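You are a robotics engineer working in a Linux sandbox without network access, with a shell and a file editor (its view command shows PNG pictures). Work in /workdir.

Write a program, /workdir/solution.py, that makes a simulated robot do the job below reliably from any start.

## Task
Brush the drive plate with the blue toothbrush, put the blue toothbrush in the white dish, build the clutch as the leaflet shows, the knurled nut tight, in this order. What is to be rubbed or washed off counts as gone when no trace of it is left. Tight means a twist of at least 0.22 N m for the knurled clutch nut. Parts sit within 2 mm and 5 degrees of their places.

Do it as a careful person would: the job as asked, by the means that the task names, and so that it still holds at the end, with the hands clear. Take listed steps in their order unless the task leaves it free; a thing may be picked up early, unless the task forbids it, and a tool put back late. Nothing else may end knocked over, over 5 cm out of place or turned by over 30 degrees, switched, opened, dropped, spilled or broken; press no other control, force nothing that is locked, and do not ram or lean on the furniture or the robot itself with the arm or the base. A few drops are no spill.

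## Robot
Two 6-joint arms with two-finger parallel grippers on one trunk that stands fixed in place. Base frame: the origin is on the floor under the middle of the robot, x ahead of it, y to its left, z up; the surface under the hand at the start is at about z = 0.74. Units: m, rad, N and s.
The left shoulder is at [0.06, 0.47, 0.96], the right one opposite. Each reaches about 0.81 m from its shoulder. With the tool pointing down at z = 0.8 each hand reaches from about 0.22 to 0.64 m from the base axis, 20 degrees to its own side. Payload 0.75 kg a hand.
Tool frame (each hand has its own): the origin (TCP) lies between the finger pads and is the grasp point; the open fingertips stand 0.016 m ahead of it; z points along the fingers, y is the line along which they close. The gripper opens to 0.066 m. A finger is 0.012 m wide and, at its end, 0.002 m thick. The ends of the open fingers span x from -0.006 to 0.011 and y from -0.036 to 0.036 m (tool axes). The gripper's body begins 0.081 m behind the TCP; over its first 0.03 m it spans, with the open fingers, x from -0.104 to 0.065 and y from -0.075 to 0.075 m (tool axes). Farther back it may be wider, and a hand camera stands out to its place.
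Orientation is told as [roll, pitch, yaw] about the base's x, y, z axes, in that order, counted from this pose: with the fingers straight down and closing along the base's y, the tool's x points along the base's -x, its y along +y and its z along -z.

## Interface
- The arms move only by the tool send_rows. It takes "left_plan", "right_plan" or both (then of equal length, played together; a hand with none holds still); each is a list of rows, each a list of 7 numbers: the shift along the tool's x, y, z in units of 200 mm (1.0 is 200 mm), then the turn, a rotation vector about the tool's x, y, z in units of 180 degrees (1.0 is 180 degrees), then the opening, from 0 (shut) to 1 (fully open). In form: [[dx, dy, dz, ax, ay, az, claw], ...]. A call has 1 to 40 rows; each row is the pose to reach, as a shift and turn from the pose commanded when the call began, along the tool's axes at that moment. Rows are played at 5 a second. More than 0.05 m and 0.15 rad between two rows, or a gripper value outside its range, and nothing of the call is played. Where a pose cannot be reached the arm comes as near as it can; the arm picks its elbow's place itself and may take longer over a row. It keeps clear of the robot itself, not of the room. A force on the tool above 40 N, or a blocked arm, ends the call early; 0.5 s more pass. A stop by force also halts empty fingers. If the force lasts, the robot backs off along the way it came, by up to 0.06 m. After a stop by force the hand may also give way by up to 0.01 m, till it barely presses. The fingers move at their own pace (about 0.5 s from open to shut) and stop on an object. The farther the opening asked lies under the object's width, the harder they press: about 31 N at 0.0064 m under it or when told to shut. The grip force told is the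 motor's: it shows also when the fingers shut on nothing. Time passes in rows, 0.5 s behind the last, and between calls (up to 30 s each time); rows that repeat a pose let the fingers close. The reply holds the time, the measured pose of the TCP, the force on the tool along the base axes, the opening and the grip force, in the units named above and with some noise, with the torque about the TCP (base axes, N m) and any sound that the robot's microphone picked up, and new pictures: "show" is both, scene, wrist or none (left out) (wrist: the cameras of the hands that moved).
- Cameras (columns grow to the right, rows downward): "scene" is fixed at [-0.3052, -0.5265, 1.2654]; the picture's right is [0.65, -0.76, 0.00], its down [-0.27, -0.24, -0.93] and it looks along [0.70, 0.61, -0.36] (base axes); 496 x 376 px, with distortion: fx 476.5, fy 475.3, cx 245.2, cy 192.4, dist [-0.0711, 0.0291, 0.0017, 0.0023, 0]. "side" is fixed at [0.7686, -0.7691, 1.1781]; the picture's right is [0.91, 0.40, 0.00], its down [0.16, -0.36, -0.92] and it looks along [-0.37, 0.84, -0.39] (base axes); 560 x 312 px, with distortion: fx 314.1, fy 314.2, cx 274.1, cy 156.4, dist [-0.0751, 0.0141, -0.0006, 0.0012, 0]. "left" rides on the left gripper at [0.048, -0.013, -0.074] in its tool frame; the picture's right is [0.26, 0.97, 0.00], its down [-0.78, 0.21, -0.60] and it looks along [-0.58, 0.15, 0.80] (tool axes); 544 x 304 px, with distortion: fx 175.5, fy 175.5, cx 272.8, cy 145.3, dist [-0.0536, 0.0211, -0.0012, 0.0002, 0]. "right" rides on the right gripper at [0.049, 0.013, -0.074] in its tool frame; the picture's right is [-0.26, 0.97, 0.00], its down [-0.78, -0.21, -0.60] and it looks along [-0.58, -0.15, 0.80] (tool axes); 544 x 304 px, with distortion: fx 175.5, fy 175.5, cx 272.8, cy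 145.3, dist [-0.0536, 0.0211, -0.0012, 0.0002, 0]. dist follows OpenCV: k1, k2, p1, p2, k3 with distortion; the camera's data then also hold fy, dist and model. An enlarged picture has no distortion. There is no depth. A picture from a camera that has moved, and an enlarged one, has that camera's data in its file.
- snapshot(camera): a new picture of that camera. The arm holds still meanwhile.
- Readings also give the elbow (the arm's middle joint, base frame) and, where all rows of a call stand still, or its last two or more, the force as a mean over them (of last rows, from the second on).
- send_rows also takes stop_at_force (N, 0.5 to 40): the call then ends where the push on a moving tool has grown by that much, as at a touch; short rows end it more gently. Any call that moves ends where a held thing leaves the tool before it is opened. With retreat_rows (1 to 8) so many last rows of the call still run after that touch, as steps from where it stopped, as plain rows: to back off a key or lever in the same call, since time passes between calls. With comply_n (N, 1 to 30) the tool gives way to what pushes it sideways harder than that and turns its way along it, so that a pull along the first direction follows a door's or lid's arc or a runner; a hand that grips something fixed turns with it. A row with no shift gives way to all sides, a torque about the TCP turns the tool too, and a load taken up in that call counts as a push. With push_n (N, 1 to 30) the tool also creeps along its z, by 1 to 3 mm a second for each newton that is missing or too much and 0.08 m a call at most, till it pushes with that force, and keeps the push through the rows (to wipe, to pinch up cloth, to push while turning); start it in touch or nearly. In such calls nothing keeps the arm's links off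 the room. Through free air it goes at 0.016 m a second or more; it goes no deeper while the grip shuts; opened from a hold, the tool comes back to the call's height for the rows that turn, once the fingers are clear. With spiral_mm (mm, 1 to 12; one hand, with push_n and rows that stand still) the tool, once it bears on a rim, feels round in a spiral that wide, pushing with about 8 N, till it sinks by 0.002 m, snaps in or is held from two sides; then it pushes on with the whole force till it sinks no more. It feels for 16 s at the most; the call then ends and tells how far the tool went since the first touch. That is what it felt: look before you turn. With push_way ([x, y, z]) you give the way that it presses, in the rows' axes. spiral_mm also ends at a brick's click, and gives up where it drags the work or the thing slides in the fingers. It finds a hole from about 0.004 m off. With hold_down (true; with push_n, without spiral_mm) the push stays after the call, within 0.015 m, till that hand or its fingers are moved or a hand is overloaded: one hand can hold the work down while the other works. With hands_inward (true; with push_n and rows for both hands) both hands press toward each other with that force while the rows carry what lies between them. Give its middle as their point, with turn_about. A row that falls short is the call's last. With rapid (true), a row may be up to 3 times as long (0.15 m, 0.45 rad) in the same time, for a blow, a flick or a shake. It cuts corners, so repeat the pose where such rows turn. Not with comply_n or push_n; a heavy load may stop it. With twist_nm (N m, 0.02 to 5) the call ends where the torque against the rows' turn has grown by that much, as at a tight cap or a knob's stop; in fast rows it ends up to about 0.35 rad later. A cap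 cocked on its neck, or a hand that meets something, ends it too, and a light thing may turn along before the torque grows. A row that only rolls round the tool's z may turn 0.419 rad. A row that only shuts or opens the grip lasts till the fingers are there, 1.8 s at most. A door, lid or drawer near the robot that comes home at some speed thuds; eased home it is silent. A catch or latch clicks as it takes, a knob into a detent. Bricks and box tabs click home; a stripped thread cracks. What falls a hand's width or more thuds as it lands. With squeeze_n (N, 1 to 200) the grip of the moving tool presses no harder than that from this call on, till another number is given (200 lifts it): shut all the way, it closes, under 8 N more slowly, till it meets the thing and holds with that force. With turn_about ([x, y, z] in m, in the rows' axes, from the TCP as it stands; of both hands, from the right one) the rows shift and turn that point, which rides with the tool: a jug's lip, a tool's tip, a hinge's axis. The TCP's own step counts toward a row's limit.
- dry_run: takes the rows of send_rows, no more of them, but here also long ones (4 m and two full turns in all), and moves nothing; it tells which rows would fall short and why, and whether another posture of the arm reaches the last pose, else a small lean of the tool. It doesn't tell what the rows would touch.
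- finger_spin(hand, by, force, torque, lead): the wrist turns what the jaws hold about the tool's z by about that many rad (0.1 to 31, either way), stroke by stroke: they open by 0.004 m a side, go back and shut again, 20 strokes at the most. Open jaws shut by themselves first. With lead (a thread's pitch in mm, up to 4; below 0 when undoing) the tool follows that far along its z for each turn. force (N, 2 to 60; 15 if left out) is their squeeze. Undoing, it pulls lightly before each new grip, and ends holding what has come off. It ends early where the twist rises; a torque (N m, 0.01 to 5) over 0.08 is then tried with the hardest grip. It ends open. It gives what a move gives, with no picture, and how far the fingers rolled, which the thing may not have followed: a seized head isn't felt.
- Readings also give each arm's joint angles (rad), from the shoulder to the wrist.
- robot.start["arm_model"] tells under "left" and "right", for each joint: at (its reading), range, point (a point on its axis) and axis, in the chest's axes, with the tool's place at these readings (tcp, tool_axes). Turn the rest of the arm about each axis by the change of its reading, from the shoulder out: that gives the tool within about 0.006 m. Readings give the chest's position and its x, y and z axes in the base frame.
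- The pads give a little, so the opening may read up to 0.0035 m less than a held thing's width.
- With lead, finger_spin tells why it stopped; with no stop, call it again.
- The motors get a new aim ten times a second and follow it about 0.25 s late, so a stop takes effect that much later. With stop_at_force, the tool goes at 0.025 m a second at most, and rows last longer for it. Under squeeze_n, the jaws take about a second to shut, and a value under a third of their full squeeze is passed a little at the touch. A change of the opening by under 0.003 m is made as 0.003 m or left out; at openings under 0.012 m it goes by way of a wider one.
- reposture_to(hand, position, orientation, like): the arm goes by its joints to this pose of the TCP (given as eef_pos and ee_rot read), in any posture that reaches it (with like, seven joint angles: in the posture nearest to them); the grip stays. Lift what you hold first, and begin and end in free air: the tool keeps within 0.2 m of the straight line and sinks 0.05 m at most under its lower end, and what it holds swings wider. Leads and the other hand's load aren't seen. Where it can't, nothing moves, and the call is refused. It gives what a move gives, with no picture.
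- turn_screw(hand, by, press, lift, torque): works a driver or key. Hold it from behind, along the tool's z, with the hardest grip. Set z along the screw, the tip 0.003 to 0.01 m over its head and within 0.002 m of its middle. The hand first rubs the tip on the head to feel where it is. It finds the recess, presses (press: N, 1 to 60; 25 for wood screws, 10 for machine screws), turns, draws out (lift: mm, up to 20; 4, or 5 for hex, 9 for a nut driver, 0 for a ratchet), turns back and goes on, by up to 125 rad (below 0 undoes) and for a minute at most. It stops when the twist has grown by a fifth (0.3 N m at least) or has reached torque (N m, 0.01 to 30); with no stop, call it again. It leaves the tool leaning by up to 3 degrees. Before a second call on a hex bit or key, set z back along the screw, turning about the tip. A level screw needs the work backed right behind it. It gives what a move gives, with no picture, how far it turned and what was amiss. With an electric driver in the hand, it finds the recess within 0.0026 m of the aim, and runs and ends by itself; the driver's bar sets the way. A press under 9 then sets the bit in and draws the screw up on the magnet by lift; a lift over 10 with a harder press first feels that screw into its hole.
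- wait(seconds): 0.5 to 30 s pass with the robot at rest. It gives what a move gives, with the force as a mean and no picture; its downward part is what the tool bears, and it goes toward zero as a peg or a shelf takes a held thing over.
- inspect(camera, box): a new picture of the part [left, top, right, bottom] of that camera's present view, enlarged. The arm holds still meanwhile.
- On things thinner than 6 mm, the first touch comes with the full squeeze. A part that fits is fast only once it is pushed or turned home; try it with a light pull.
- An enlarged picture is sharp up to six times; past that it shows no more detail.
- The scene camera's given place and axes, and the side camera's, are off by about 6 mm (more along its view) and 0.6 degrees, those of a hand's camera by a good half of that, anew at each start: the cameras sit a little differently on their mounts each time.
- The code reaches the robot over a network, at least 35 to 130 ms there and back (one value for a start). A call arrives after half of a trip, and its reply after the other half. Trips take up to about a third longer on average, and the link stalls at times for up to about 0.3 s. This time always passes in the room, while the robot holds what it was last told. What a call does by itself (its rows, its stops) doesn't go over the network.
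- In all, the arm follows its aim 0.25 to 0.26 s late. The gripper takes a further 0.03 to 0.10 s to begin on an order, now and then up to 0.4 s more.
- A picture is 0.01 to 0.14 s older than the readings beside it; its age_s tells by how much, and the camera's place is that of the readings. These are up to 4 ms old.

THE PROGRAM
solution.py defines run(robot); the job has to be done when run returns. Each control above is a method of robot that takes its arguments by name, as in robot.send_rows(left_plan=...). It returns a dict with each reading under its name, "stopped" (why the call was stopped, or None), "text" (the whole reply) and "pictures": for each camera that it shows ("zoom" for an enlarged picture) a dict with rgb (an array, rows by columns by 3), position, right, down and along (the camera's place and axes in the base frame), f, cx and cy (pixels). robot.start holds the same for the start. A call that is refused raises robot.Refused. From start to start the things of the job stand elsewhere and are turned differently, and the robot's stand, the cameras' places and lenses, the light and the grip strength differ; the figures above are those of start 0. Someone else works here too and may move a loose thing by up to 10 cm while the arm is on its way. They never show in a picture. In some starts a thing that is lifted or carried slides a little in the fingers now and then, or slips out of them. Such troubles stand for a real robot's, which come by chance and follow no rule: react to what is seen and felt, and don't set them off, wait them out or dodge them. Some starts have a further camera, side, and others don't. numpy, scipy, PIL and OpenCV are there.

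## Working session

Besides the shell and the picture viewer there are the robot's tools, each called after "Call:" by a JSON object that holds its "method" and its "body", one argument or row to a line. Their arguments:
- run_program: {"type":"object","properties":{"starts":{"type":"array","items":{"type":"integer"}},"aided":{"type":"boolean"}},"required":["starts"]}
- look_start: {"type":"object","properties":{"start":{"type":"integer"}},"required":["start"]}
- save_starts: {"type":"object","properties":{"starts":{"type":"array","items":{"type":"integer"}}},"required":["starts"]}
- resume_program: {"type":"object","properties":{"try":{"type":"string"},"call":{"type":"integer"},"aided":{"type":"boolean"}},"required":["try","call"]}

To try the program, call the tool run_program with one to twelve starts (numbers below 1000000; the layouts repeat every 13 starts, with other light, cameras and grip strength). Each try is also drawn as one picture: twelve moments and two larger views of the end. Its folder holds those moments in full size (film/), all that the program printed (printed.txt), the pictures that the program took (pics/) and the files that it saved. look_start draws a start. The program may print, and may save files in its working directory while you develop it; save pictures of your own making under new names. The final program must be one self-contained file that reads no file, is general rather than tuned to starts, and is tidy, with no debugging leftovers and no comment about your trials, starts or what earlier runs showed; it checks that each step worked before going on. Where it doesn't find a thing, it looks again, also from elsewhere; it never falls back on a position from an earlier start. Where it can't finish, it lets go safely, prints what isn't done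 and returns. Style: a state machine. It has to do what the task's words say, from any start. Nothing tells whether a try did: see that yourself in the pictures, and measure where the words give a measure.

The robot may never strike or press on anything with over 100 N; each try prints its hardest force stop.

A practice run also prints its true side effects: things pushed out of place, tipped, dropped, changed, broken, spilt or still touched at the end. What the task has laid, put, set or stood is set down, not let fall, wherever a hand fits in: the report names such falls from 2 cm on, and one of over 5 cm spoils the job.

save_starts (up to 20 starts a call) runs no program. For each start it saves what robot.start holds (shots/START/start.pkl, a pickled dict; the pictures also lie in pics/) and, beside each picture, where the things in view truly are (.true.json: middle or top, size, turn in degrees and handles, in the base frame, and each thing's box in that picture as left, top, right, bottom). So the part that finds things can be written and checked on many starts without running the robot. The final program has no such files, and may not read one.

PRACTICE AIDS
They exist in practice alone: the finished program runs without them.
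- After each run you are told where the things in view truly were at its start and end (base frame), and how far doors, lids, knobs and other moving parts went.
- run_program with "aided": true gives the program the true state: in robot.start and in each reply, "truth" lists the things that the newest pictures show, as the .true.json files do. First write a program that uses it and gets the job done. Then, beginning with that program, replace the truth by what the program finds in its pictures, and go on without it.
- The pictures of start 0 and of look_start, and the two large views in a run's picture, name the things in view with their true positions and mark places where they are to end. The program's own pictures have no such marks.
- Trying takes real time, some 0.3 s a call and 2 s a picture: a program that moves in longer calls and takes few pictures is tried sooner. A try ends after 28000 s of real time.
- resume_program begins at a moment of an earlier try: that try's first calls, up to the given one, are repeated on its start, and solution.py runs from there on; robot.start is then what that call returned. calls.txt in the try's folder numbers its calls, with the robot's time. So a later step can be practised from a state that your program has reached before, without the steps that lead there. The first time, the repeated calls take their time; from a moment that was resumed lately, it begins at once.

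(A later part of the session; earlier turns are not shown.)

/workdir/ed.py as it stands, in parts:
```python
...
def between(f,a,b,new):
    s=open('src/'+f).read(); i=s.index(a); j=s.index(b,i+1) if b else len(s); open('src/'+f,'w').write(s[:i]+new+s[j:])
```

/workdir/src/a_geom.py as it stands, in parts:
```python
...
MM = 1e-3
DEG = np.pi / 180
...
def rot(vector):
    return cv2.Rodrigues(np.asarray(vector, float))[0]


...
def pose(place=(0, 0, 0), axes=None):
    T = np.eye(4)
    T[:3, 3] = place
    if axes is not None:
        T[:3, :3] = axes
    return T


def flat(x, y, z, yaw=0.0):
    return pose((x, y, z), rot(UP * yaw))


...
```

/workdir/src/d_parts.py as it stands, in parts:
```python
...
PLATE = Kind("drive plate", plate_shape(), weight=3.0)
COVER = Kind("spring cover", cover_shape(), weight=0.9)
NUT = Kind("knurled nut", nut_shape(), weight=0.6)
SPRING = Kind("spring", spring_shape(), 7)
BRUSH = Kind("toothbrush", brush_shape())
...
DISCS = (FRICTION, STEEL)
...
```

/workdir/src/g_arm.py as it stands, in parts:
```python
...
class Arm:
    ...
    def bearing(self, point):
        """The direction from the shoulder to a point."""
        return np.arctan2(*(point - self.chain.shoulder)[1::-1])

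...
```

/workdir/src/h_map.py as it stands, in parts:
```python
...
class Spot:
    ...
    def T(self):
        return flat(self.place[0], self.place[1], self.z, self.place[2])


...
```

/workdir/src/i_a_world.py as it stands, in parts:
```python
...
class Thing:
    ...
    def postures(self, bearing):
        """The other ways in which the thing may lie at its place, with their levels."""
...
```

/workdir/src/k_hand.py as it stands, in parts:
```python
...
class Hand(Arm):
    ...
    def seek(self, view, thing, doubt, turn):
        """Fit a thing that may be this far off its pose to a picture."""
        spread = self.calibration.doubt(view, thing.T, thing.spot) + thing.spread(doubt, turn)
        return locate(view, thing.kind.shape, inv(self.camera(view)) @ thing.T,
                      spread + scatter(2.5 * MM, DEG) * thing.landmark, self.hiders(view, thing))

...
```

```bash
cd /workdir && cat src/m_job.py
```

```text
# ----------------------------------------------------------------------------- the job

RUBBING = 0.55              # the way that the bristles go on each eighth of the plate
UNDER_BRUSH = flat(-21 * MM, 0, 0)      # the place of the brush's rest
DISH_FLOOR = 4.5 * MM
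# Heights on the jig.
HUB_TOP, PLATE_TOP, SHAFT_TOP, STUD_TOP = 55 * MM, 86.6 * MM, 88.5 * MM, 102.5 * MM
NUT_ON, NUT_HOME, PITCH = 97.5 * MM, 90 * MM, 1.25 * MM
# The parts in the leaflet's order, with the heights of their undersides.
STEPS = ([(FRICTION, 45.8 * MM), (STEEL, 49.8 * MM), (FRICTION, 51.8 * MM), (PLATE, 52.4 * MM)]
         + [(SPRING, 55.4 * MM)] * 7 + [(COVER, 77.6 * MM), (NUT, NUT_ON)])
# The rims that a part has to pass on its way down, and the play that it has there.
GATES = {PLATE: [(STUD_TOP, 2 * MM), (SHAFT_TOP, 1.2 * MM)], COVER: [(PLATE_TOP, 1.2 * MM)],
         NUT: [(STUD_TOP, 1 * MM)]}


class Job(Team):
    """The state machine. Each state is a method that returns the next one. After a mishap the
    job takes up again at its phase: the state that decides what the present task still needs."""

    PATIENCE = 30               # states that may pass without progress

    def __init__(self, robot):
        super().__init__(robot)
        self.phase, self.tries = self.calibrate_left, 0
        self.shots = []
        self.stained = list(spokes(8, FIRST_SECTOR + np.pi / 8))    # where the plate is still to be brushed
        self.rounds = 0
        self.cleared = False        # no part lies too close to the jig
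        self.seating = None         # the part that was let go on the jig, and its place there
        self.misfits = 0            # times that the part in the hand was offered to its place
        self.turned = 0.0
        self.undone = ["brush the drive plate", "put the toothbrush in the dish", "build the clutch",
                       "tighten the nut"]

    def run(self):
        state = self.phase
        while state:
            self.tries += 1
            if self.tries > self.PATIENCE:
                state = self.begin(self.give_up) if self.phase not in (self.give_up, self.finish) else None
            try:
                state = state and state()
            except Exception as trouble:
                print(f"Trouble: {trouble}.")
                self.note(trouble)
                state = self.recover
        print("Not done: " + "; ".join(self.undone) + "." if self.undone else "The job is done.")

    def note(self, trouble):
        pass

    def begin(self, phase, done=None):
        """Go on to a phase, having made progress."""
        self.phase, self.tries = phase, 0
        if done:
            self.undone.remove(done)
        return phase

    def recover(self):
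        """Draw the hand that was at work straight up and clear."""
        hand = self.out
        hand.ease()
        if not hand.held and hand.claw == 0:
            hand.grip(hand.width + 12 * MM)
        lift = max(20 * MM, self.world.lift(move(hand.tool, hand.bulk())))
        if hand.tool[2, 3] < TABLE + 0.16:
            hand.need(hand.slide(hand.raised(hand.tool, lift), 6 * MM))
        if hand.held:
            hand.check_hold(3)
        return self.phase

    def give_up(self):
        """Put down what is still held."""
        for hand in self.hands:
            if hand.held and self.tries < 8:
                self.lay_brush() if hand.held.kind is BRUSH else self.put_down(hand)
            elif hand.held:
                self.use(hand).slide(shifted(hand.tool, UP * (TABLE - hand.tool[2, 3])), 4 * MM, stop_at_force=10)
                hand.release(hand.width + 10 * MM, 50 * MM)
        return self.begin(self.finish)

    def finish(self):
        self.out.park()

    # -- getting to know the arms and the table

    def first_scan(self, hand):
        for place, least in zip(SCANS[hand.name], (0.8, 0.75, 0.7, 0.6)):
            self.scan(hand, [place])
            if hand.learn_mount(least):
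                break
        else:
            raise Mishap(f"the {hand.name} camera does not show the fingers")
        self.shots = [shot for shot in self.shots if shot[0] is not hand] + self.scan(hand)

    def calibrate_left(self):
        self.world.things.clear()
        self.first_scan(self.left)
        jigs = Chart(self.shots, STOCK[JIG][0]).things(JIG, self.world)
        if not (jigs and self.left.calibrate(jigs[0], 0.23)):
            raise Mishap("the jig is not to be seen")
        self.world.add(jigs[0])
        self.take_stock(self.shots)
        return self.begin(self.calibrate_right)

    def calibrate_right(self):
        """The left hand sees the plate before and after the right one, in case it is moved meanwhile."""
        plate = self.find(self.left, self.loose(PLATE)[0])
        before = plate.T
        self.first_scan(self.right)
        calibrated = self.right.calibrate(plate, 0.17)
        by_right, plate.T = plate.T, before
        if not (calibrated and self.use(self.left).recognise(plate) and length(plate.T[:2, 3] - before[:2, 3]) < 4 * MM):
            raise Mishap("the drive plate is not where it was")
        self.align(plate.T[:3, 3], by_right[:3, 3])
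        return self.begin(self.survey)

    def survey(self):
        """Enter all things anew, now that the pictures fit together, and look again for those missing."""
        self.world.things = self.world.all(JIG) + self.world.all(PLATE)
        if not self.take_stock(self.shots):
            self.take_stock([shot for hand in self.hands for shot in self.scan(hand, shift=(-0.06, 0.1))])
        for brush in self.world.all(BRUSH):
            self.world.add(Thing(BRUSH_REST, brush.T @ UNDER_BRUSH))
        return self.begin(self.brush)

    # -- brushing

    def brush(self):
        hand = self.right
        if self.left.held:
            self.put_down(self.left)
        if hand.held and hand.held.kind is not BRUSH:
            self.put_down(hand)
        if not hand.held:
            return self.take_brush
        return self.rub if self.stained else self.inspect_plate

    def take_brush(self):
        hand, plate = self.right, self.loose(PLATE)[0]
        brush = self.find(hand, self.loose(BRUSH)[0])
        if brush.level is not None:
            self.world.one(BRUSH_REST).T = brush.T @ UNDER_BRUSH
        costs = {grip: self.planner.taking(hand, brush, grip) + self.planner.rubbing(hand, plate, grip.T).mean()
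                 for grip in grips_for(brush)}
        if min(costs.values()) == np.inf:
            raise Mishap("the toothbrush is out of reach")
        self.take(hand, brush, min(costs, key=costs.get))
        return self.phase

    def turn_plate(self):
        """Move and turn the plate so that the brush reaches what is left to do."""
        hand, grasp = self.right, self.right.grasp
        costs_at = cache(lambda x, y: self.planner.rubbing(hand, Thing(PLATE, flat(x, y, TABLE)), grasp))

        def brushing(plate, _):
            angles = np.array(self.stained) + yaw_of(plate.T) - hand.bearing(plate.middle)
            return 2 * costs_at(*plate.T[:2, 3])[np.floor(angles / (np.pi / 4)).astype(int) % 8].mean()

        if self.tries > 10:
            self.lay_brush()
        self.shift(self.loose(PLATE)[0], hand, brushing)
        return self.brush

    def rub(self):
        """Rub one part of the plate, as low as makes the bristles drag. The plate creeps under
        them, so it is looked at anew each time."""
        hand = self.right
        plate = self.find(hand, self.loose(PLATE)[0])
        self.use(hand).check_hold(2)
        slid = step_of(inv(hand.hold.T) @ hand.grasp)
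        if length(slid[:3]) > 10 * MM or length(slid[3:]) > 18 * DEG:
            self.lay_brush()
            return self.brush
        for angle in self.stained:
            T, half, cost = self.planner.stroke(hand, plate, angle, hand.grasp)
            if cost < AWKWARD:
                break
        else:
            return self.turn_plate
        bristles = move(inv(hand.grasp), BRISTLES)
        reach = length((move(T, bristles) - hand.chain.shoulder)[:2])
        hand.travel(shifted(T, UP * 17 * MM))
        hand.need(hand.poise(shifted(T, UP * 7.5 * MM), bristles, 2.5 * MM))
        plate.known, height, lag, rubbed = False, 7.5 * MM, 0.0, 0.0
        while rubbed < RUBBING:
            bears = lag > 3.5 * MM
            if not bears:
                height -= 0.7 * MM + 0.6 * max(0.0, hand.miss(T, bristles)[2] - 1 * MM)
            elif lag > 10 * MM:
                height += 0.7 * MM
            if abs(height) > 12 * MM:
                raise Mishap("the bristles do not run on the drive plate")
            middle, swing = hand.joints_for(shifted(T, UP * height)), half + np.clip(lag, 0, 6 * MM)
            hand.goal = np.r_[hand.goal[0], middle[1:]]
            sides = (0, -1, -1, 0, 1, 1) * (3 if bears else 1)
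            hand.need(hand.send([middle + np.eye(6)[0] * side * swing / reach for side in sides]))
            lag = (hand.goal[0] - hand.q[0]) * reach
            rubbed += 12 * max(swing - lag, 4 * MM) * (bears and lag > 3 * MM)
            hand.note("rub", height, lag, hand.miss(T, bristles)[2])
        hand.need(hand.slide(hand.raised(hand.tool, 40 * MM), 8 * MM))
        self.stained.remove(angle)
        return self.begin(self.brush)

    def inspect_plate(self):
        """Look at the plate from several sides for brown that is left."""
        hand = self.right
        plate, tints = self.find(hand, self.loose(PLATE)[0]), []
        for aside, lean in ((0, 0.6), (-0.9, 0.4), (0.9, 0.3), (0, 0)):
            if self.use(hand).view(plate.middle, 0.19, aside, lean):
                view = hand.picture(plate.points, 25 * MM)
                if hand.sight(plate, 3 * MM, 3 * DEG, view):
                    tints.append(browning(view, inv(hand.camera(view)) @ plate.T))
                    hand.note("tint", tints[-1] / 10)
            if len(tints) > 1 and np.isfinite(tints).any(0).all():
                break
        if not tints:
            raise Mishap("the drive plate is not to be seen")
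        brown = np.any(np.nan_to_num(tints) > CLEAN, 0).reshape(8, 2).any(1)
        self.rounds += 1
        if brown.any() and self.rounds < 4:
            self.stained = list(spokes(8, FIRST_SECTOR + np.pi / 8)[brown])
            return self.begin(self.brush)
        return self.begin(self.stow, None if brown.any() else "brush the drive plate")

    def lay_brush(self):
        """Lay the toothbrush in the dish, on its bristles."""
        hand = self.right
        dish = self.find(hand, self.loose(DISH)[0])
        lying = pose((BRISTLES[0], 0, DISH_FLOOR)) @ SCRUBBING
        places = [flat(*dish.T[:2, 3], TABLE, yaw_of(dish.T) + turn + askew * DEG) @ lying
                  for turn in (0, np.pi) for askew in (0, -8, 8)]
        place = self.planner.place_for(self.use(hand), places, 25 * MM)
        if place is None:
            raise Mishap("the dish is out of reach")
        hand.set_down(place)

    def stow(self):
        """Put the toothbrush in the dish, and see that it lies there."""
        if self.right.held:
            self.lay_brush()
        brush, dish = self.find(self.right, self.loose(BRUSH)[0]), self.find(self.right, self.loose(DISH)[0])
        if np.all(np.abs(move(inv(dish.T), brush.points)[:, :2]) < np.array([118, 48]) * MM):
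            return self.begin(self.build, "put the toothbrush in the dish")
        return self.take_brush

    # -- building

    @property
    def step(self):
        return STEPS[sum(thing.fitted for thing in self.world.things)]

    def seats(self):
        """The poses in which the next part may sit on the jig."""
        (kind, height), jig = self.step, self.world.one(JIG).T
        if kind is SPRING:
            standing = [spring.T[:3, 3] for spring in self.world.all(SPRING) if spring.fitted]
            return [flat(*hole[:2], jig[2, 3] + height, yaw) for hole in move(self.world.one(PLATE).T, HOLES)
                    for yaw in HEADINGS if all(length(hole - other) > 15 * MM for other in standing)]
        yaws = spokes(round(2 * np.pi / kind.shape.period), KEY) if kind.shape.period else HEADINGS
        return [jig @ flat(0, 0, height, yaw) for yaw in yaws]

    def round_shaft(self, part):
        """Whether a disc hangs round the jig's shaft."""
        x, y, z = part.T[:3, 3] - self.world.one(JIG).T[:3, 3]
        return part.kind in DISCS and np.hypot(x, y) < 24 * MM and z < STUD_TOP

    def places(self, part):
        """The poses in which the part may be let go on the jig, and how high over them it is brought there."""
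        places, height = self.seats(), self.step[1]
        if part.kind in DISCS:
            places, height = [shifted(seat, UP * (HUB_TOP + 2 * MM - height)) for seat in places], HUB_TOP + 2 * MM
        if self.round_shaft(part):
            return [place for place in places if abs(yaw_of(inv(place) @ part.T)) < 65 * DEG], 25 * MM
        return places, 20 * MM if part.kind is SPRING else STUD_TOP + 11 * MM - height

    def build(self):
        if self.right.held:
            self.put_down(self.right)
        if self.left.held:
            return self.fit_part
        return self.check_seat if self.seating else self.take_part if self.cleared else self.clear_jig

    def clear_jig(self):
        """Move away the parts that the growing clutch would shut in."""
        hand, jig = self.left, self.world.one(JIG)
        for part in self.world.all(NUT) + self.world.all(COVER) + self.world.all(SPRING):
            if (self.tries < 12 and not part.moves and length(part.middle - jig.middle) < 0.17
                    and self.planner.taking_later(hand, part) > AWKWARD / 2):
                self.shift(part, hand, lambda part, _: self.planner.taking_later(hand, part))
                return self.build
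        self.cleared = True
        return self.begin(self.build)

    def take_part(self):
        """Take the next part, the farthest first. What the left hand cannot use as it lies is moved first."""
        hand = self.left
        part = max(self.loose(self.step[0]),
                   key=lambda part: (part.level is None) + length(part.middle - hand.chain.shoulder))
        near = length((part.middle - hand.chain.shoulder)[:2]) < hand.REACH
        part = self.find(hand if near else self.right, part)
        seats = [seat for seat in self.seats() if part.sits_in(seat)]
        if seats:
            self.seating = part, min(seats, key=lambda seat: abs(yaw_of(inv(seat) @ part.T)))
            return self.check_seat
        placing = self.planner.placing(hand, part, *self.places(part))
        grip, _, cost = self.planner.best(hand, part, placing) if near else (None, None, np.inf)
        limit = cost - 3 * (1 + part.moves)
        if limit < 1 or not self.shift(part, hand, lambda part, limit: self.planner.best(hand, part, placing, limit)[2], limit):
            self.take(hand, part, grip)
        self.misfits = 0
        return self.build

    def fit_part(self):
        hand, (kind, height), part = self.use(self.left), self.step, self.left.held
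        part.T = hand.tool @ inv(hand.grasp)
        places, rise = self.places(part)
        place = self.planner.place_for(hand, places, rise)
        self.misfits += 1
        if place is None or self.misfits > 3:
            self.put_down(hand)
            part.known = False
            return self.build
        if not self.round_shaft(part):
            hand.travel(shifted(place, UP * rise) @ hand.grasp)
            hand.check_hold(2)
        fit = self.fit_disc if kind in DISCS else self.fit_spring if kind is SPRING else self.fit_on_shaft
        self.seating = part, fit(place, height)
        hand.release(hand.width + (5 if kind in DISCS else 9) * MM, 57 * MM if kind in DISCS else 38 * MM)
        return self.check_seat

    def line_up(self, base, place, rim):
        """Hold the part just over the rim that it has to pass, and see both from there.
        `place` gives the part's pose at a height, from the pose of its base."""
        hand = self.left
        hand.need(hand.poise(place(rim + 4 * MM) @ hand.grasp, inv(hand.grasp)[:3, 3]))
        hand.check_hold(1)
        hand.sight(base, 0.7 * MM, 0.4 * DEG)
        hand.need(hand.poise(place(rim + 4 * MM) @ hand.grasp, inv(hand.grasp)[:3, 3]))

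    def fit_disc(self, place, height):
        """The inner finger stops on the hub, so the disc goes on with its far side low and drops the rest."""
        hand, jig = self.left, self.world.one(JIG)
        yaw = yaw_of(inv(jig.T) @ place)

        def dipped(lift):
            """The disc's pose, dipped as far as its seat allows, and the stud behind the inner finger."""
            tips, fingers = (move(hand.grasp, finger_points(hand.width + 2 * MM, back)) for back in (0, 60 * MM))
            near = unit(np.r_[tips.mean(0)[:2], 0])
            inner = (tips @ near).min()
            top = HUB_TOP + max(0.0, 0.6 * MM - tips[:, 2].min())
            for dip in np.linspace(np.clip((top - height - 0.8 * MM) / (inner + 50 * MM), 0, 5 * DEG), 0, 11):
                T = flat(0, 0, 0, yaw) @ pose(UP * (top - dip * inner), rot(np.cross(near, UP) * dip))
                if JIG.shape.distance(move(T, fingers) + UP * MM).min() > -1.2 * MM:
                    break
            return jig.T @ shifted(T, UP * lift)

        hand.need(hand.slide(dipped(18 * MM) @ hand.grasp, 8 * MM))
        self.line_up(jig, dipped, 5 * MM)
        bias = np.zeros(3)
        for leeway in np.linspace(0, 1, 8):
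            hand.need(hand.stroke(shifted(dipped(-1 * MM), bias) @ hand.grasp, 10 * MM))
            miss = hand.held_miss(dipped(0))
            hand.note("disc", miss, yaw_of(inv(dipped(0)) @ hand.tool @ inv(hand.grasp)), dipped(0))
            if length(miss[:2]) < (0.5 + 0.6 * leeway) * MM and miss[2] < (0.8 + 1.5 * leeway) * MM:
                return jig.T @ flat(0, 0, height, yaw)
            bias[:2] = np.clip(bias - 0.4 * miss, -0.8 * MM, 0.8 * MM)[:2]
        raise Mishap(f"the {hand.held.kind.name} does not go onto the hub")

    def fit_spring(self, place, height):
        hand, plate = self.left, self.world.one(PLATE)
        hole = (inv(plate.T) @ place)[:3, 3] * [1, 1, 0]

        def at(z):
            return flat(*move(plate.T, hole + UP * z), yaw_of(place))

        self.line_up(plate, at, FACE)
        if not hand.enter(at(FACE), 1.9 * MM, 0.9 * MM):
            raise Mishap("the spring does not go into its hole")
        hand.settle(at(2 * MM))
        return at(3 * MM)

    def fit_on_shaft(self, place, height):
        hand, jig, kind = self.left, self.world.one(JIG), self.left.held.kind
        yaw, top = yaw_of(inv(jig.T) @ place), GATES[kind][0][0]

        def at(z, twist=0):
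            return jig.T @ flat(0, 0, z, yaw + twist * DEG)

        hand.need(hand.slide(at(top + 10 * MM) @ hand.grasp, 6 * MM))
        self.line_up(jig, at, top)
        if not all(hand.enter(at(rim), 2.8 * MM, play) for rim, play in GATES[kind]):
            raise Mishap(f"the {kind.name} does not go onto the shaft")
        for twist in (0, 2, 0, -2, 4, -4) if kind is PLATE else (0, 0):
            if hand.settle(at(height, twist)) < 2.5 * MM:
                if twist:
                    hand.settle(at(height))
                return at(height)
        raise Mishap(f"the {kind.name} does not go home")

    def sits(self, part, seat):
        """Whether a part is seen at its seat, from where the hand is or else from two more sides.
        If not, it is left at the pose in which it was seen last."""
        hand, seen = self.use(self.left), seat
        for side, doubt in ((None, 0.7 * MM), ((0, 0.1), 1 * MM), ((0.9, 0.4), 4 * MM)):
            part.T, part.level = seat, None
            if (not side or hand.view(part.middle, 0.12 + 0.8 * part.kind.radius, *side)) and hand.sight(
                    part, doubt, 3 * DEG):
                seen = part.T
                if part.sits_in(seat):
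                    return True
        part.T = seen
        return False

    def check_seat(self):
        part, seat = self.seating
        sits, self.seating = self.sits(part, seat), None
        if not sits:
            raise Mishap(f"the {part.kind.name} does not sit in its place")
        part.T, part.level, part.fitted = flat(*part.T[:2, 3], seat[2, 3], yaw_of(part.T)), seat[2, 3], True
        if part.kind is NUT:
            return self.begin(self.tighten, "build the clutch")
        return self.begin(self.build)

    # -- tightening

    def tighten(self):
        """Turn the nut stroke by stroke, until it has twice in a row withstood the wrist."""
        hand, jig, nut = self.use(self.left), self.world.one(JIG), self.world.one(NUT)
        travel = 2 * np.pi * (NUT_ON - NUT_HOME) / PITCH

        def at(yaw, lift=0.0):
            height = max(NUT_HOME, NUT_ON - PITCH * (self.turned + first - yaw) / (2 * np.pi))
            return flat(*move(jig.T, UP * (height + lift)), yaw) @ grasp

        grasp, first, last = self.planner.turns(hand, nut)
        hand.claw = NUT_OPENING / OPENING
        hand.travel(at(first, 30 * MM))
        hand.sight(jig, 0.7 * MM, 0.4 * DEG)
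        hand.need(hand.poise(at(first, 6 * MM)))
        stops = 0
        while stops < 2:
            if length(hand.miss(at(first, 0.5 * MM))) > 1.5 * MM:
                hand.need(hand.poise(at(first, 0.5 * MM), within=1.2 * MM))
            hand.ease()
            hand.grip(0)
            if abs(hand.width - 2 * NUT.radius + 1.5 * MM) > 3.5 * MM:
                raise Mishap("the fingers missed the knurled nut")
            slow = stops > 0 or self.turned > travel + 1.5
            yaws = np.arange(first, max(last, first - 1) if slow else last, -0.03 if slow else -0.13)[1:]
            twist = 0.36 if slow and self.turned < travel + 4 else 0.26
            arrived = hand.send([hand.joints_for(at(yaw, -0.6 * MM)) for yaw in yaws], twist_nm=twist)
            hand.need(arrived or hand.says("the torque grew"))
            stroke = (first - yaw_of(hand.tool @ inv(grasp)) + 0.5) % (2 * np.pi) - 0.5
            hand.note("turn", stroke / DEG / 1e3, self.turned / DEG / 1e3, twist, hand.miss(at(first - stroke)), hand.torque)
            self.turned += max(0.0, stroke)
            stops = 0 if arrived or self.turned < travel - 2 else stops + 1
            hand.grip(NUT_OPENING, 3)
            if stops < 2:
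                back = np.linspace(first - stroke, first + 0.03, 2 + int(abs(stroke) / 0.35))[1:]
                lift = PITCH * (first - back) / (2 * np.pi) * (self.turned < travel)
                hand.need(hand.send([hand.joints_for(at(yaw, z + 0.5 * MM)) for yaw, z in zip(back, lift)]
                                    + [hand.joints_for(at(first, 0.5 * MM))] * 2, rapid=True))
            self.tries += 0.25
            if self.tries > self.PATIENCE:
                raise Mishap("the knurled nut does not come tight")
        hand.release(NUT_OPENING, 38 * MM)
        if not self.sits(nut, jig.T @ flat(0, 0, NUT_HOME)):
            self.turned = travel - 2 * np.pi * max(0.0, nut.T[2, 3] - jig.T[2, 3] - NUT_HOME) / PITCH
            raise Mishap("the knurled nut is not down on the cover")
        return self.begin(self.finish, "tighten the nut")


def run(robot):
    Job(robot).run()
```

```bash
cd /workdir && cat exp/dev3.py; echo ------; cat mk.py; echo ------; cat mock.py; echo -----; cat mockall.sh lg.sh lb.sh pk.sh; echo ----; cat t20.py; cat ed.py; nproc
```

```text
import re, pickle, time, builtins, traceback, sys
np.set_printoptions(precision=2,suppress=True,linewidth=170)
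_out=open('out.txt','w')
def print(*a,**k): builtins.print(*a,**k,file=_out,flush=True)
NAMES={FRICTION:'friction disc',STEEL:'steel disc',PLATE:'drive plate',COVER:'spring cover',NUT:'knurled clutch nut',SPRING:'clutch spring',BRUSH:'blue toothbrush',BRUSH_REST:'brush rest',DISH:'brush dish'}
def truth(reply,name):
    t=reply.get('truth',[]); t=t if isinstance(t,list) else t['things']
    return [x for x in t if x['name']==name]
def mm(T): return np.r_[T[:3,3]*1e3,rotvec(T)/DEG]
def desc(arm,T): return 't%2.0f h%4.0f s%.3f'%(tilt_of(T)/DEG,wrap(np.arctan2(-T[0,1],T[1,1])-arm.bearing(T[:3,3]))/DEG,arm.chain.stretch(inv(arm.base)@T))
LOG=[]; MOVES=[]; BaseHand=Hand
class Spy:
    """keeps the truth of the last picture"""
    def __init__(s,r): s.r=r; s.start=r.start; s.last={}; s.Refused=r.Refused
    def inspect(s,**k): s.last=s.r.inspect(**k); return s.last
    def __getattr__(s,n): return getattr(s.r,n)
class Hand(BaseHand):
    def read(self,reply):
        super().read(reply)
        odd=[l for l in reply.get('text','').split('\n') if l and not re.fullmatch(r'stops so far: \d+(, the hardest at \d+ N)?',l) and not l.startswith(('time','left_','right_','chest','left joints','right joints'))]
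        if odd and reply is not self.robot.start: print('   TEXT',' | '.join(odd)[:200])
    def send(s,route,learn=None,**o):
        lag=s.lag.copy(); ok=super().send(route,learn,**o); MOVES.append(dict(hand=s.name,route=np.array(route),q=s.q,side=s.side.copy(),lag=lag,learn=learn,ok=ok,held=s.held and s.held.kind.name,force=s.force,aim=s.aim,t=s.reply['time'],by=sys._getframe(2).f_code.co_name)); return ok
    def keep(s,tag,v,items=(),**more):
        im=v.rgb[:,:,::-1].copy()
        for sh,T,col in items:
            _,px,_,w,_=v.outline(sh,T)
            for u in px[w>0][::2]: cv2.circle(im,tuple(np.round(u*16).astype(int)),10,col,-1,cv2.LINE_AA,4)
        cv2.imwrite('d%03d_%s.jpg'%(len(LOG),tag.replace(' ','')),im)
        LOG.append(dict(tag=tag,hand=s.name,rgb=v.rgb,f=v.f,c=v.centre,told=v.told,q=v.q,width=s.width,M=s.mount,cam=s.camera(v),Ts=[i[1] for i in items],free=np.packbits(v.free),truth=s.robot.last.get('truth'),**more))
    def true(s,kind,T):
        ts=truth(s.robot.last,NAMES.get(kind,'-')); c=move(T,UP*kind.height/2)
        if not ts: return ''
        t=min(ts,key=lambda t:length(np.array(t.get('centre',t.get('top')))-c)); p=np.array(t.get('centre',t.get('top')))
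        return 'T(%d,%d,%d) d%s y%d/%d t%s'%(*np.round((p-UP*TABLE)*1e3),np.round((c-p)*1e3).astype(int),t['yaw'],round(yaw_of(T)/DEG),t.get('tilt'))
    def note(s,what,*a):
        if what in('sight','hold'):
            v,kind,fit,T,*w=a; s.keep(what+'_'+kind.name,v,[(kind.shape,fit.T,(0,255,255))],prior=T,by=sys._getframe(2).f_code.co_name,share=fit.share)
            print('  %d %s %s %.2f %d'%(len(LOG)-1,what,kind.name,fit.share,fit.count),np.round(mm(inv(T)@s.camera(v)@fit.T),1),'w%.1f wide %.2f'%(s.width*1e3,w[0].share) if what=='hold' else '',s.true(kind,s.camera(v)@fit.T))
        elif what=='disc': print('  disc',a[0]*1e3,'yaw %.1f dip %.1f'%(a[1]/DEG,tilt_of(a[2])/DEG),s.force)
        elif what=='rub': print(' %.1f:%.1f/%.0f/%.0fN'%(a[0]*1e3,a[2]*1e3,a[1]*1e3,s.force[2]),end='')
        elif what=='mount': s.keep('mount',a[0],[(a[1],a[2].T,(0,255,255))]); print('  mount %.2f'%a[2].share,step_of(inv(s.told_mount)@inv(a[2].T))[:3]*1e3)
        elif what=='tint': print('  tint',' '.join('%3.0f'%(x*1e3) for x in a[0]))
        else: print('  '+what,*[np.round(np.array(x)*1e3,1) for x in a],s.force,'w%.1f'%(s.width*1e3))
    def take(s,thing,grip):
        print('  grip',s.name,desc(s,thing.T@grip.T),'w%.0f'%(grip.width*1e3),'flush'*grip.flush); super().take(thing,grip)
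class Dev(Job):
    def note(s,trouble):
        if not isinstance(trouble,Mishap): print(traceback.format_exc())
    def scan(s,hand,*a,**k):
        shots=super().scan(hand,*a,**k)
        for _,v in shots: hand.keep('survey',v)
        return shots
    def take_stock(s,shots):
        r=super().take_stock(shots); print('  stock',r,' '.join('%s(%d,%d)'%(t.kind.name[:6],*(t.T[:2,3]*1e3)) for t in s.world.things)); return r
def _traced(name):
    f=getattr(Job,name)
    def g(s,*a):
        print('\n=='[name not in('rub','inspect_plate'):],name,'t=%.0f'%max(h.reply['time'] for h in s.hands),'cpu %.0f'%time.process_time(),s.step[0].name if name in('take_part','fit_part') else ''); return f(s,*a)
    setattr(Dev,name,g)
for _n in 'clear_jig recover give_up finish calibrate_left calibrate_right survey take_brush turn_plate rub inspect_plate stow take_part fit_part check_seat tighten shift search put_down'.split(): _traced(_n)
_best=Planner.best
def _b(s,*a):
    r=_best(s,*a)
    if sys._getframe(1).f_code.co_name=='take_part': print('  cost %.1f'%r[2],end='')
    return r
Planner.best=_b
_stroke,_turns,_place=Planner.stroke,Planner.turns,Planner.place_for
def _s(s,hand,plate,angle,grasp):
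    T,half,cost=_stroke(s,hand,plate,angle,grasp)
    if T is not None and sys._getframe(1).f_code.co_name=='rub': B=inv(plate.T)@T@inv(grasp); p=move(B,BRISTLES); a=np.arctan2(p[1],p[0]); print('  stroke want %.0f at %.0f r%.0f skew %.0f half %.0f rubcost %.1f'%(wrap(angle)/DEG,a/DEG,length(p[:2])*1e3,wrap(yaw_of(B)-a-np.pi/2,np.pi)/DEG,half*1e3,cost),desc(hand,T))
    return T,half,cost
def _t(s,hand,nut):
    g,a,b=_turns(s,hand,nut); print('  turns tilt %.0f range %.0f'%(tilt_of(g)/DEG,(a-b)/DEG)); return g,a,b
def _p(s,hand,places,rise):
    p=_place(s,hand,places,rise); print('  place',p is not None and desc(hand,p@hand.grasp)); return p
Planner.stroke,Planner.turns,Planner.place_for=_s,_t,_p
def run(robot):
    j=Dev(Spy(robot))
    try: j.run()
    except BaseException: print(traceback.format_exc())
    finally: pickle.dump(dict(log=LOG,moves=MOVES,errors={a.name:a.errors for a in j.hands},start=robot.start),open('log.pkl','wb'))
_shift=Planner.shift
def _sh(s,hand,thing,user,onward,limit=np.inf):
    t=time.process_time(); g,p,c=_shift(s,hand,thing,user,onward,limit); print('  shiftplan',hand.name,thing.kind.name,'c %.1f'%c,p is not None and ('(%d,%d) lean %.0f'%(*(p[:2,3]*1e3),tilt_of(p)/DEG),desc(hand,p@g.T)),'cpu %.0f'%(time.process_time()-t)); return g,p,c
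Planner.shift=_sh
------
"""mk.py exp/x.py : solution.py = src modules + that file"""
import sys,glob
mods=sorted(glob.glob('/workdir/src/[a-z]_*.py'))
open('/workdir/solution.py','w').write(''.join(open(f).read() for f in mods+sys.argv[1:]))
------
"""kinematic stand-in (blank pictures, faked detection): python3 mock.py layout"""
import sys,pickle,json,os,copy,numpy as np,cv2
from scipy.spatial.transform import Rotation as Ro
FD=np.diag([-1.,1,-1])
JIGS={0:(.52,.22),1:(.62,.07),2:(.47,.17),3:(.57,.12),4:(.47,.17),5:(.52,.22),6:(.47,.12),7:(.52,.12),8:(.52,.12),9:(.52,.12),10:(.47,.12),11:(.52,.17),12:(.52,.22)}
HIDDEN={3:[(.709,.148),(.648,.402),(.598,.463)]}
class Refused(Exception): pass
def frames():
    f=sys._getframe()
    while f: yield f; f=f.f_back
class Mock:
    Refused=Refused
    def __init__(s,lay):
        s.start=pickle.load(open(f'/workdir/shots/{lay}/start.pkl','rb')); th={}
        for c in s.start['pictures']:
            for t in json.load(open(f'/workdir/shots/{lay}/pics/000_{c}.true.json'))['things']: th[(t['name'],str(t.get('centre')))]=t
        s.truth=list(th.values()); s.r={k:v for k,v in s.start.items() if k!='pictures'}; s.T={}; s.M={}; s.calls=0; s.pics=0
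        for h in('left','right'):
            T=np.eye(4); T[:3,3]=s.r[h+'_eef_pos']; T[:3,:3]=Ro.from_euler('xyz',s.r[h+'_ee_rot']).as_matrix()@FD; s.T[h]=T
            p=s.start['pictures'][h]; C=np.eye(4); C[:3,3]=p['position']; C[:3,:3]=np.c_[p['right'],p['down'],p['along']]; s.M[h]=np.linalg.inv(T)@C
    def reply(s,**k):
        for h,T in s.T.items(): s.r[h+'_eef_pos']=T[:3,3].copy(); s.r[h+'_ee_rot']=Ro.from_matrix(T[:3,:3]@FD).as_euler('xyz')
        s.calls+=1; s.r['time']+=.15; s.r['text']=''; s.r['stopped']=None; return dict(s.r,**k)
    def send_rows(s,left_plan=None,right_plan=None,**o):
        for h,plan in(('left',left_plan),('right',right_plan)):
            if plan is None: continue
            assert 1<=len(plan)<=40; last=np.eye(4)
            for row in plan:
                D=np.eye(4); D[:3,3]=np.array(row[:3])*.2; D[:3,:3]=Ro.from_rotvec(np.array(row[3:6])*np.pi).as_matrix(); d=np.linalg.inv(last)@D; last=D
                rv=Ro.from_matrix(d[:3,:3]).as_rotvec(); a=np.linalg.norm(rv); t=np.linalg.norm(d[:3,3]); k=3 if o.get('rapid') else 1
                if t>.05*k or not 0<=row[6]<=1 or (a>.15*k and not(a<.419 and np.linalg.norm(rv[:2])<1e-3 and t<1e-3)): raise Refused('row %.3f %s'%(t,rv))
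            s.T[h]=s.T[h]@last; s.r[h+'_width']=row[6]*.066 if row[6]>0 else s.closed(h); n=len(plan)
        s.r['time']+=.2*n+.5; r=s.reply()
        for f in frames():
            if f.f_code.co_name=='rub' and 'lag' in f.f_locals and f.f_locals['height']<0 and 'sides' in f.f_locals and f.f_locals['rubbed']<.55:
                a=-.007/.6; R=Ro.from_rotvec([0,0,a]).as_matrix(); c=np.array([.06,-.47,0]); r['right_eef_pos']=c+R@(r['right_eef_pos']-c); r['right_ee_rot']=Ro.from_matrix(R@s.T['right'][:3,:3]@FD).as_euler('xyz')
            if f.f_code.co_name=='tighten' and 'twist_nm' in o and f.f_locals['self'].turned>37: r['text']='the torque grew; commanded pose is now'
        return r
    def closed(s,h):
        for f in frames():
            if f.f_code.co_name=='take' and 'grip' in f.f_locals: s.__dict__[h]=f.f_locals['grip'].width
        return s.__dict__[h]
    def wait(s,seconds): s.r['time']+=seconds; return s.reply()
    def pic(s,cam,box=None):
        p=dict(s.start['pictures'][cam]); s.pics+=1
        if cam in s.T:
            C=s.T[cam]@s.M[cam]; p.update(position=C[:3,3],right=C[:3,0],down=C[:3,1],along=C[:3,2],rgb=np.full_like(p['rgb'],90))
        if box is not None:
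            z=p['rgb'].shape[1]/(box[2]-box[0]); p.update(f=p['f']*z,cx=(p['cx']-box[0])*z,cy=(p['cy']-box[1])*z)
        return p
    def snapshot(s,camera): return s.reply(pictures={camera:s.pic(camera)})
    def inspect(s,camera,box): return s.reply(pictures={'zoom':s.pic(camera,box)})
def fakes(G,m,lay):
    globals().update({k:v for k,v in G.items() if k not in('print','run','__name__')})
    def fake(view,shape,T,spread,others=()):
        f=Fit(T,.9,100,np.eye(6)*1e6); f.score=.5; return f
    class FakeChart:
        def __init__(s,*a): pass
        def things(s,kind,world):
            out=[]
            if kind is JIG: out=[Thing(JIG,flat(*JIGS[lay],TABLE))]
            if kind is LEAFLET: out=[Thing(LEAFLET,flat(JIGS[lay][0]+.19,JIGS[lay][1],TABLE)@pose(axes=rot([0,.436,0])))]
            for t in m.truth:
                if t['name']==NAMES.get(kind):
                    c=t.get('centre',t.get('top')); z=TABLE+REST*(kind in DISCS); th=Thing(kind,flat(c[0],c[1],z,t['yaw']*DEG+(np.pi/2 if kind is DISH else 0)),z); out.append(th)
                    if kind in DISCS: th.rest=Thing(DISC_REST,flat(c[0],c[1],TABLE,t['yaw']*DEG))
            if kind is SPRING: out+=[Thing(SPRING,flat(*p,TABLE)) for p in HIDDEN.get(lay,[]) if all(length(t.T[:2,3]-p)>.02 for t in out)]
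            if kind is SPRING: out+=[Thing(SPRING,flat(.3+.05*k,.6,TABLE)) for k in range(7-len(out))]
            return [t for t in out if world.vacancy(kind,t.T[:2,3])>0]
    G['locate']=fake; G['Chart']=FakeChart; G['browning']=lambda v,T:np.zeros(16); G['refine']=lambda shape,T,*a,**k:fake(0,0,T,0); G['BaseHand'].learn_mount=lambda s,l:True; G['Hand'].keep=lambda *a,**k:None
    init=Arm.__init__
    def still(s,*a): init(s,*a); s.lag*=0
    Arm.__init__=still; Arm.learn=lambda s,t:None; Arm.burden=lambda s,w:None
if __name__=='__main__':
    lay=int(sys.argv[1]); src=open('/workdir/solution.py').read(); d=f'/tmp/mock/{lay}'; os.makedirs(d,exist_ok=True); os.chdir(d); G={}; exec(compile(src,'/workdir/solution.py','exec'),G)
    m=Mock(lay); fakes(G,m,lay); G['run'](m); print(lay,'time %.0f'%m.r['time'],'calls',m.calls,'pics',m.pics,open('out.txt').read().strip().split('\n')[-1])
-----
python3 mk.py exp/dev3.py
for l in ${@:-0 1 2 3 4 5 6 7 8 9 10 11 12}; do echo $l; done | xargs -P 2 -I{} sh -c 'timeout 500 python3 mock.py {} > /tmp/mock_{}.log 2>&1'
for l in ${@:-0 1 2 3 4 5 6 7 8 9 10 11 12}; do tail -n 1 /tmp/mock_$l.log; grep -E 'turns|Trouble|shiftplan.*lean|== (turn_pl|put_down)|grip.* w(19|20|23|24)' /tmp/mock/$l/out.txt | sed -E 's/ +/ /g; s/cost [0-9.]+//; s/ (grip|shiftplan)//; s/s0\././g' | uniq | tr '\n' ';' | cut -c1-560; grep -oE ' cost [0-9.inf]+' /tmp/mock/$l/out.txt | awk '{printf "%s ",$2}'; echo; done
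# lg.sh RUN_START [awk filter]
cut -c1-${W:-170} runs/$1/out.txt | sed -E "s/ *TEXT stops so far: [0-9]+$//" | grep -v '^$' | sed -E 's/ +/ /g; s/\[ /[/g; s/\[0\. 0\. 0\.\] //g; s/-0\. /0 /g; s/([^0-9])0\./\1./g'
# lb.sh RUN [from pattern] : compact build log
W=${W:-150} sh lg.sh $1 | sed -n "/${2:-== stow}/,\$p" | sed -E 's/ (friction|steel) disc/ \1/; s/drive plate/plate/; s/ cpu [0-9]+//; s/ wide [0-9.]+//; s/the commanded pose is now the measured one//'
# pk.sh RUN : one line per fit_part
for r in "$@"; do echo $r; W=200 sh lb.sh $r '== stow' | python3 -c "
import sys,re
cur=None
for l in sys.stdin:
    l=l.strip()
    if l.startswith('== fit_part'): print(); print(l[12:],end=' '); cur=1
    elif l.startswith('== take_part') or l.startswith('== tighten'): cur=None
    elif l.startswith('Trouble'): print('!!'+l[8:40],end=' ')
    elif cur and l.startswith('place'): print(l[6:],end=' ')
    elif cur and l.split()[0] in('peck','settle','disc'): print(l[0]+re.search(r'\[[^\]]*\]',l).group(0) if l[0]!='d' else 'd['+' '.join('%.1f'%float(x) for x in re.search(r'\[([^\]]*)\]',l).group(1).replace('. ','.0 ').split())+']'+l.split('dip')[1][:4],end='')
" | cut -c1-${C:-210}; done
----
# replay recognise on logged pictures
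from lib import *
import pickle,sys,time
np.set_printoptions(precision=1,suppress=True,linewidth=190)
D=pickle.load(open('runs/031_start43/log.pkl','rb'))['log']
for i in (73,75,127,149,153,177,111):
    l=D[i]; kind=STEEL if 'steel' in l['tag'] else FRICTION
    v=View(dict(rgb=l['rgb'],f=l['f'],cx=l['c'][0],cy=l['c'][1],right=l['told'][:3,0],down=l['told'][:3,1],along=l['told'][:3,2],position=l['told'][:3,3])); v.free=np.unpackbits(l['free'])[:v.free.size].reshape(v.free.shape)
    th=Thing(kind,l['prior']); out=[]; t=time.time()
    for T,lev in [(th.T,None)]+th.postures(0):
        th.T,th.level=T,lev; f=locate(v,kind.shape,inv(l['cam'])@T,th.spread(8*MM,np.pi)+scatter(.5*MM,.3*DEG)); out.append('%.2f/%.0f'%(f.share,tilt_of(l['cam']@f.T)/DEG))
    print(i,' '.join(out),'%.1fs'%(time.time()-t))
import re
def sub(f,a,b,n=1):
    s=open('src/'+f).read(); assert s.count(a)>=1,(f,a); assert n!=1 or s.count(a)==1,(f,a,s.count(a)); open('src/'+f,'w').write(s.replace(a,b))
def between(f,a,b,new):
    s=open('src/'+f).read(); i=s.index(a); j=s.index(b,i+1) if b else len(s); open('src/'+f,'w').write(s[:i]+new+s[j:])
2
```

```bash
cd /workdir && cat > e1.py <<'EOF'
from ed import *
between('i_a_world.py','    def postures(self, bearing):','\n\nAWKWARD','''    def postures(self, bearing):
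        """The other ways in which the thing may lie at its place, with their levels."""
        if self.kind is BRUSH and not self.known:
            return [(self.T @ flat(0, 0, 0, np.pi), self.level)]
        if self.kind is SPRING and not self.known:
            on_side = pose((-SPRING.height / 2, 0, SPRING.radius), rot([0, np.pi / 2, 0]))
            return [(flat(*self.T[:3, 3], bearing + yaw) @ on_side, self.level)
                    for yaw in np.arange(100, 270, 20) * DEG]
        return [(self.T, None)] if self.level and self.kind in (*DISCS, PLATE, COVER, NUT) else []
''')
between('k_hand.py','        for thing.T, thing.level in thing.postures','        _, thing.T','''        others = [] if thing.landmark and best[0] > 0.8 else thing.postures(self.bearing(thing.middle))
        for thing.T, thing.level in others:
            share = self.seek(view, thing, 8 * MM, turn).share - 0.07 * (thing.level is None)
            best = (share, thing.T, thing.level) if share > best[0] else best
''')
EOF
python3 e1.py && time sh mockall.sh
```

```text
0 time 1309 calls 553 pics 148 The job is done.
  left t10 h 10 .543 w24 ;  left t40 h 29 .567 w23 ;  left t10 h -18 .436 w24 ; turns tilt 0 range 270;
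0.3 3.5 0.5 0.7 1.1 0.7 0.3 0.1 0.0 0.6 0.9 0.1 0.0 
1 time 1572 calls 679 pics 163 The job is done.
 right spring c 2.9 ('(410,60) lean 0', 't35 h 34 .541') cpu 1;  left t40 h 16 .563 w24 ; right steel disc c 10.4 ('(404,-19) lean 4', 't36 h 50 .466') cpu 3; right t40 h 16 .578 w23 ;  left t43 h 43 .525 w23 ;  left t35 h -43 .491 w24 ; left drive plate c 6.4 ('(510,410) lean 0', 't40 h-113 .518') cpu 3; right drive plate c 3.1 ('(410,-39) lean 0', 't10 h 54 .536') cpu 1; turns tilt 45 range 80;
3.1 3.1 3.4 inf 2.7 1.4 1.2 2.0 2.6 4.7 6.9 7.5 2.6 2.7 
2 time 1350 calls 567 pics 152 The job is done.
 left spring c 1.4 ('(450,420) lean 0', 't18 h 82 .390') cpu 1;  left t10 h -19 .481 w24 ;  left t40 h 41 .564 w23 ;  left t10 h 8 .465 w24 ; turns tilt 0 range 270;
0.3 3.2 0.3 0.1 0.0 0.0 0.2 0.2 0.4 0.8 1.1 0.6 0.0 
3 time 1507 calls 623 pics 163 The job is done.
 left spring c 7.2 ('(370,210) lean 0', 't45 h 130 .513') cpu 0;  left t25 h -3 .537 w24 ; right steel disc c 8.0 ('(378,-10) lean 4', 't48 h -54 .464') cpu 2; right steel disc c 8.0 ('(378,-10) lean 4', 't48 h -54 .464') cpu 1; right t45 h -8 .568 w23 ;  left t43 h 59 .543 w23 ;  left t18 h 22 .540 w24 ; left drive plate c 2.8 ('(390,-20) lean 0', 't30 h -49 .531') cpu 1; right drive plate c 0.9 ('(390,-49) lean 0', 't10 h -37 .508') cpu 2; turns tilt 35 range 140;
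0.6 2.8 0.6 inf 0.6 0.2 0.2 0.4 0.8 1.5 1.7 2.7 1.0 1.3 
4 time 1281 calls 549 pics 148 The job is done.
  left t10 h -20 .458 w24 ; left t45 h 41 .571 w23 ;  left t 0 h 3 .451 w24 ; turns tilt 0 range 270;
0.3 4.2 0.5 0.4 2.7 1.0 1.3 0.1 0.0 0.6 0.8 0.1 0.2 
5 time 1388 calls 576 pics 154 The job is done.
== turn_plate t=520 cpu 4 ; left drive plate c 3.5 ('(380,30) lean 0', 't 0 h -81 .545') cpu 2; left drive plate c 3.5 ('(380,30) lean 0', 't 0 h -81 .545') cpu 0;  left t10 h 17 .497 w24 ; left t40 h 10 .560 w23 ;  left t10 h -3 .474 w24 ; turns tilt 0 range 270;
0.3 6.1 0.3 0.0 0.1 0.0 0.1 0.2 0.3 0.6 1.1 0.1 2.6 
6 time 1275 calls 550 pics 148 The job is done.
  left t10 h 9 .452 w24 ; left t50 h 36 .573 w23 ;  left t10 h -23 .452 w24 ; turns tilt 0 range 270;
0.3 5.1 0.4 0.3 1.2 0.1 0.0 0.0 0.1 0.8 0.9 0.2 0.7 
7 time 1357 calls 569 pics 154 The job is done.
  left t10 h 24 .548 w24 ; right steel disc c 4.8 ('(449,-25) lean 4', 't14 h -15 .533') cpu 5; right steel disc c 4.8 ('(449,-25) lean 4', 't14 h -15 .533') cpu 4; right t18 h -27 .544 w23 ;  left t32 h 25 .546 w23 ;  left t10 h 20 .473 w24 ; turns tilt 0 range 270;
0.3 3.0 0.3 1.6 0.9 0.6 0.0 0.2 0.7 0.9 1.2 0.6 3.5 
8 time 1362 calls 570 pics 154 The job is done.
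  left t10 h 24 .536 w24 ; right steel disc c 6.0 ('(318,-38) lean 4', 't31 h 91 .551') cpu 3; right t35 h -45 .559 w23 ;  left t14 h -1 .523 w20 ;  left t10 h 2 .443 w24 ; turns tilt 0 range 270;
0.3 3.6 0.4 1.4 1.0 0.0 0.1 0.6 0.7 1.2 1.2 0.5 0.2 
9 time 1435 calls 593 pics 159 The job is done.
  left t10 h 9 .550 w24 ; right steel disc c 5.1 ('(326,-6) lean 4', 't31 h 62 .523') cpu 4; right t35 h -40 .534 w23 ;  left t43 h 63 .525 w23 ;  left t10 h 24 .537 w24 ; left drive plate c 1.5 ('(290,40) lean 0', 't25 h-118 .533') cpu 2; right drive plate c 0.5 ('(300,0) lean 0', 't 0 h 27 .530') cpu 1; turns tilt 0 range 270;
0.3 3.1 0.3 inf 0.4 1.8 0.0 0.1 0.5 0.5 0.9 1.2 0.5 0.9 
10 time 1243 calls 541 pics 148 The job is done.
  left t10 h 33 .473 w24 ; left t50 h 22 .574 w23 ;  left t 0 h 23 .415 w24 ; turns tilt 0 range 270;
0.3 5.9 0.6 0.3 0.1 0.0 0.0 0.0 0.6 1.3 1.4 0.0 0.7 
11 time 1388 calls 577 pics 154 The job is done.
  left t10 h 8 .501 w24 ; right steel disc c 5.3 ('(331,-31) lean 4', 't34 h 78 .528') cpu 3; right t35 h -35 .556 w23 ;  left t37 h -46 .514 w23 ;  left t10 h -26 .486 w24 ; turns tilt 0 range 270;
0.3 26.0 3.1 0.3 0.1 0.0 0.0 0.0 0.1 0.4 0.4 1.1 0.4 0.2 
12 time 1340 calls 568 pics 152 The job is done.
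 left knurled nut c 1.4 ('(460,590) lean 0', 't18 h -77 .408') cpu 1;  left t10 h 4 .496 w24 ; left t45 h 58 .568 w23 ;  left t10 h 14 .492 w24 ; turns tilt 0 range 270;
0.3 4.0 0.3 0.5 0.0 0.0 0.1 0.2 0.3 0.7 0.9 0.2 0.0 
real	1m38.861s
user	3m3.563s
sys	0m1.411s
```

```bash
cd /workdir && python3 mk.py exp/dev3.py && cp -r src bak/src_ctx14a
```

```text
(no output)
```

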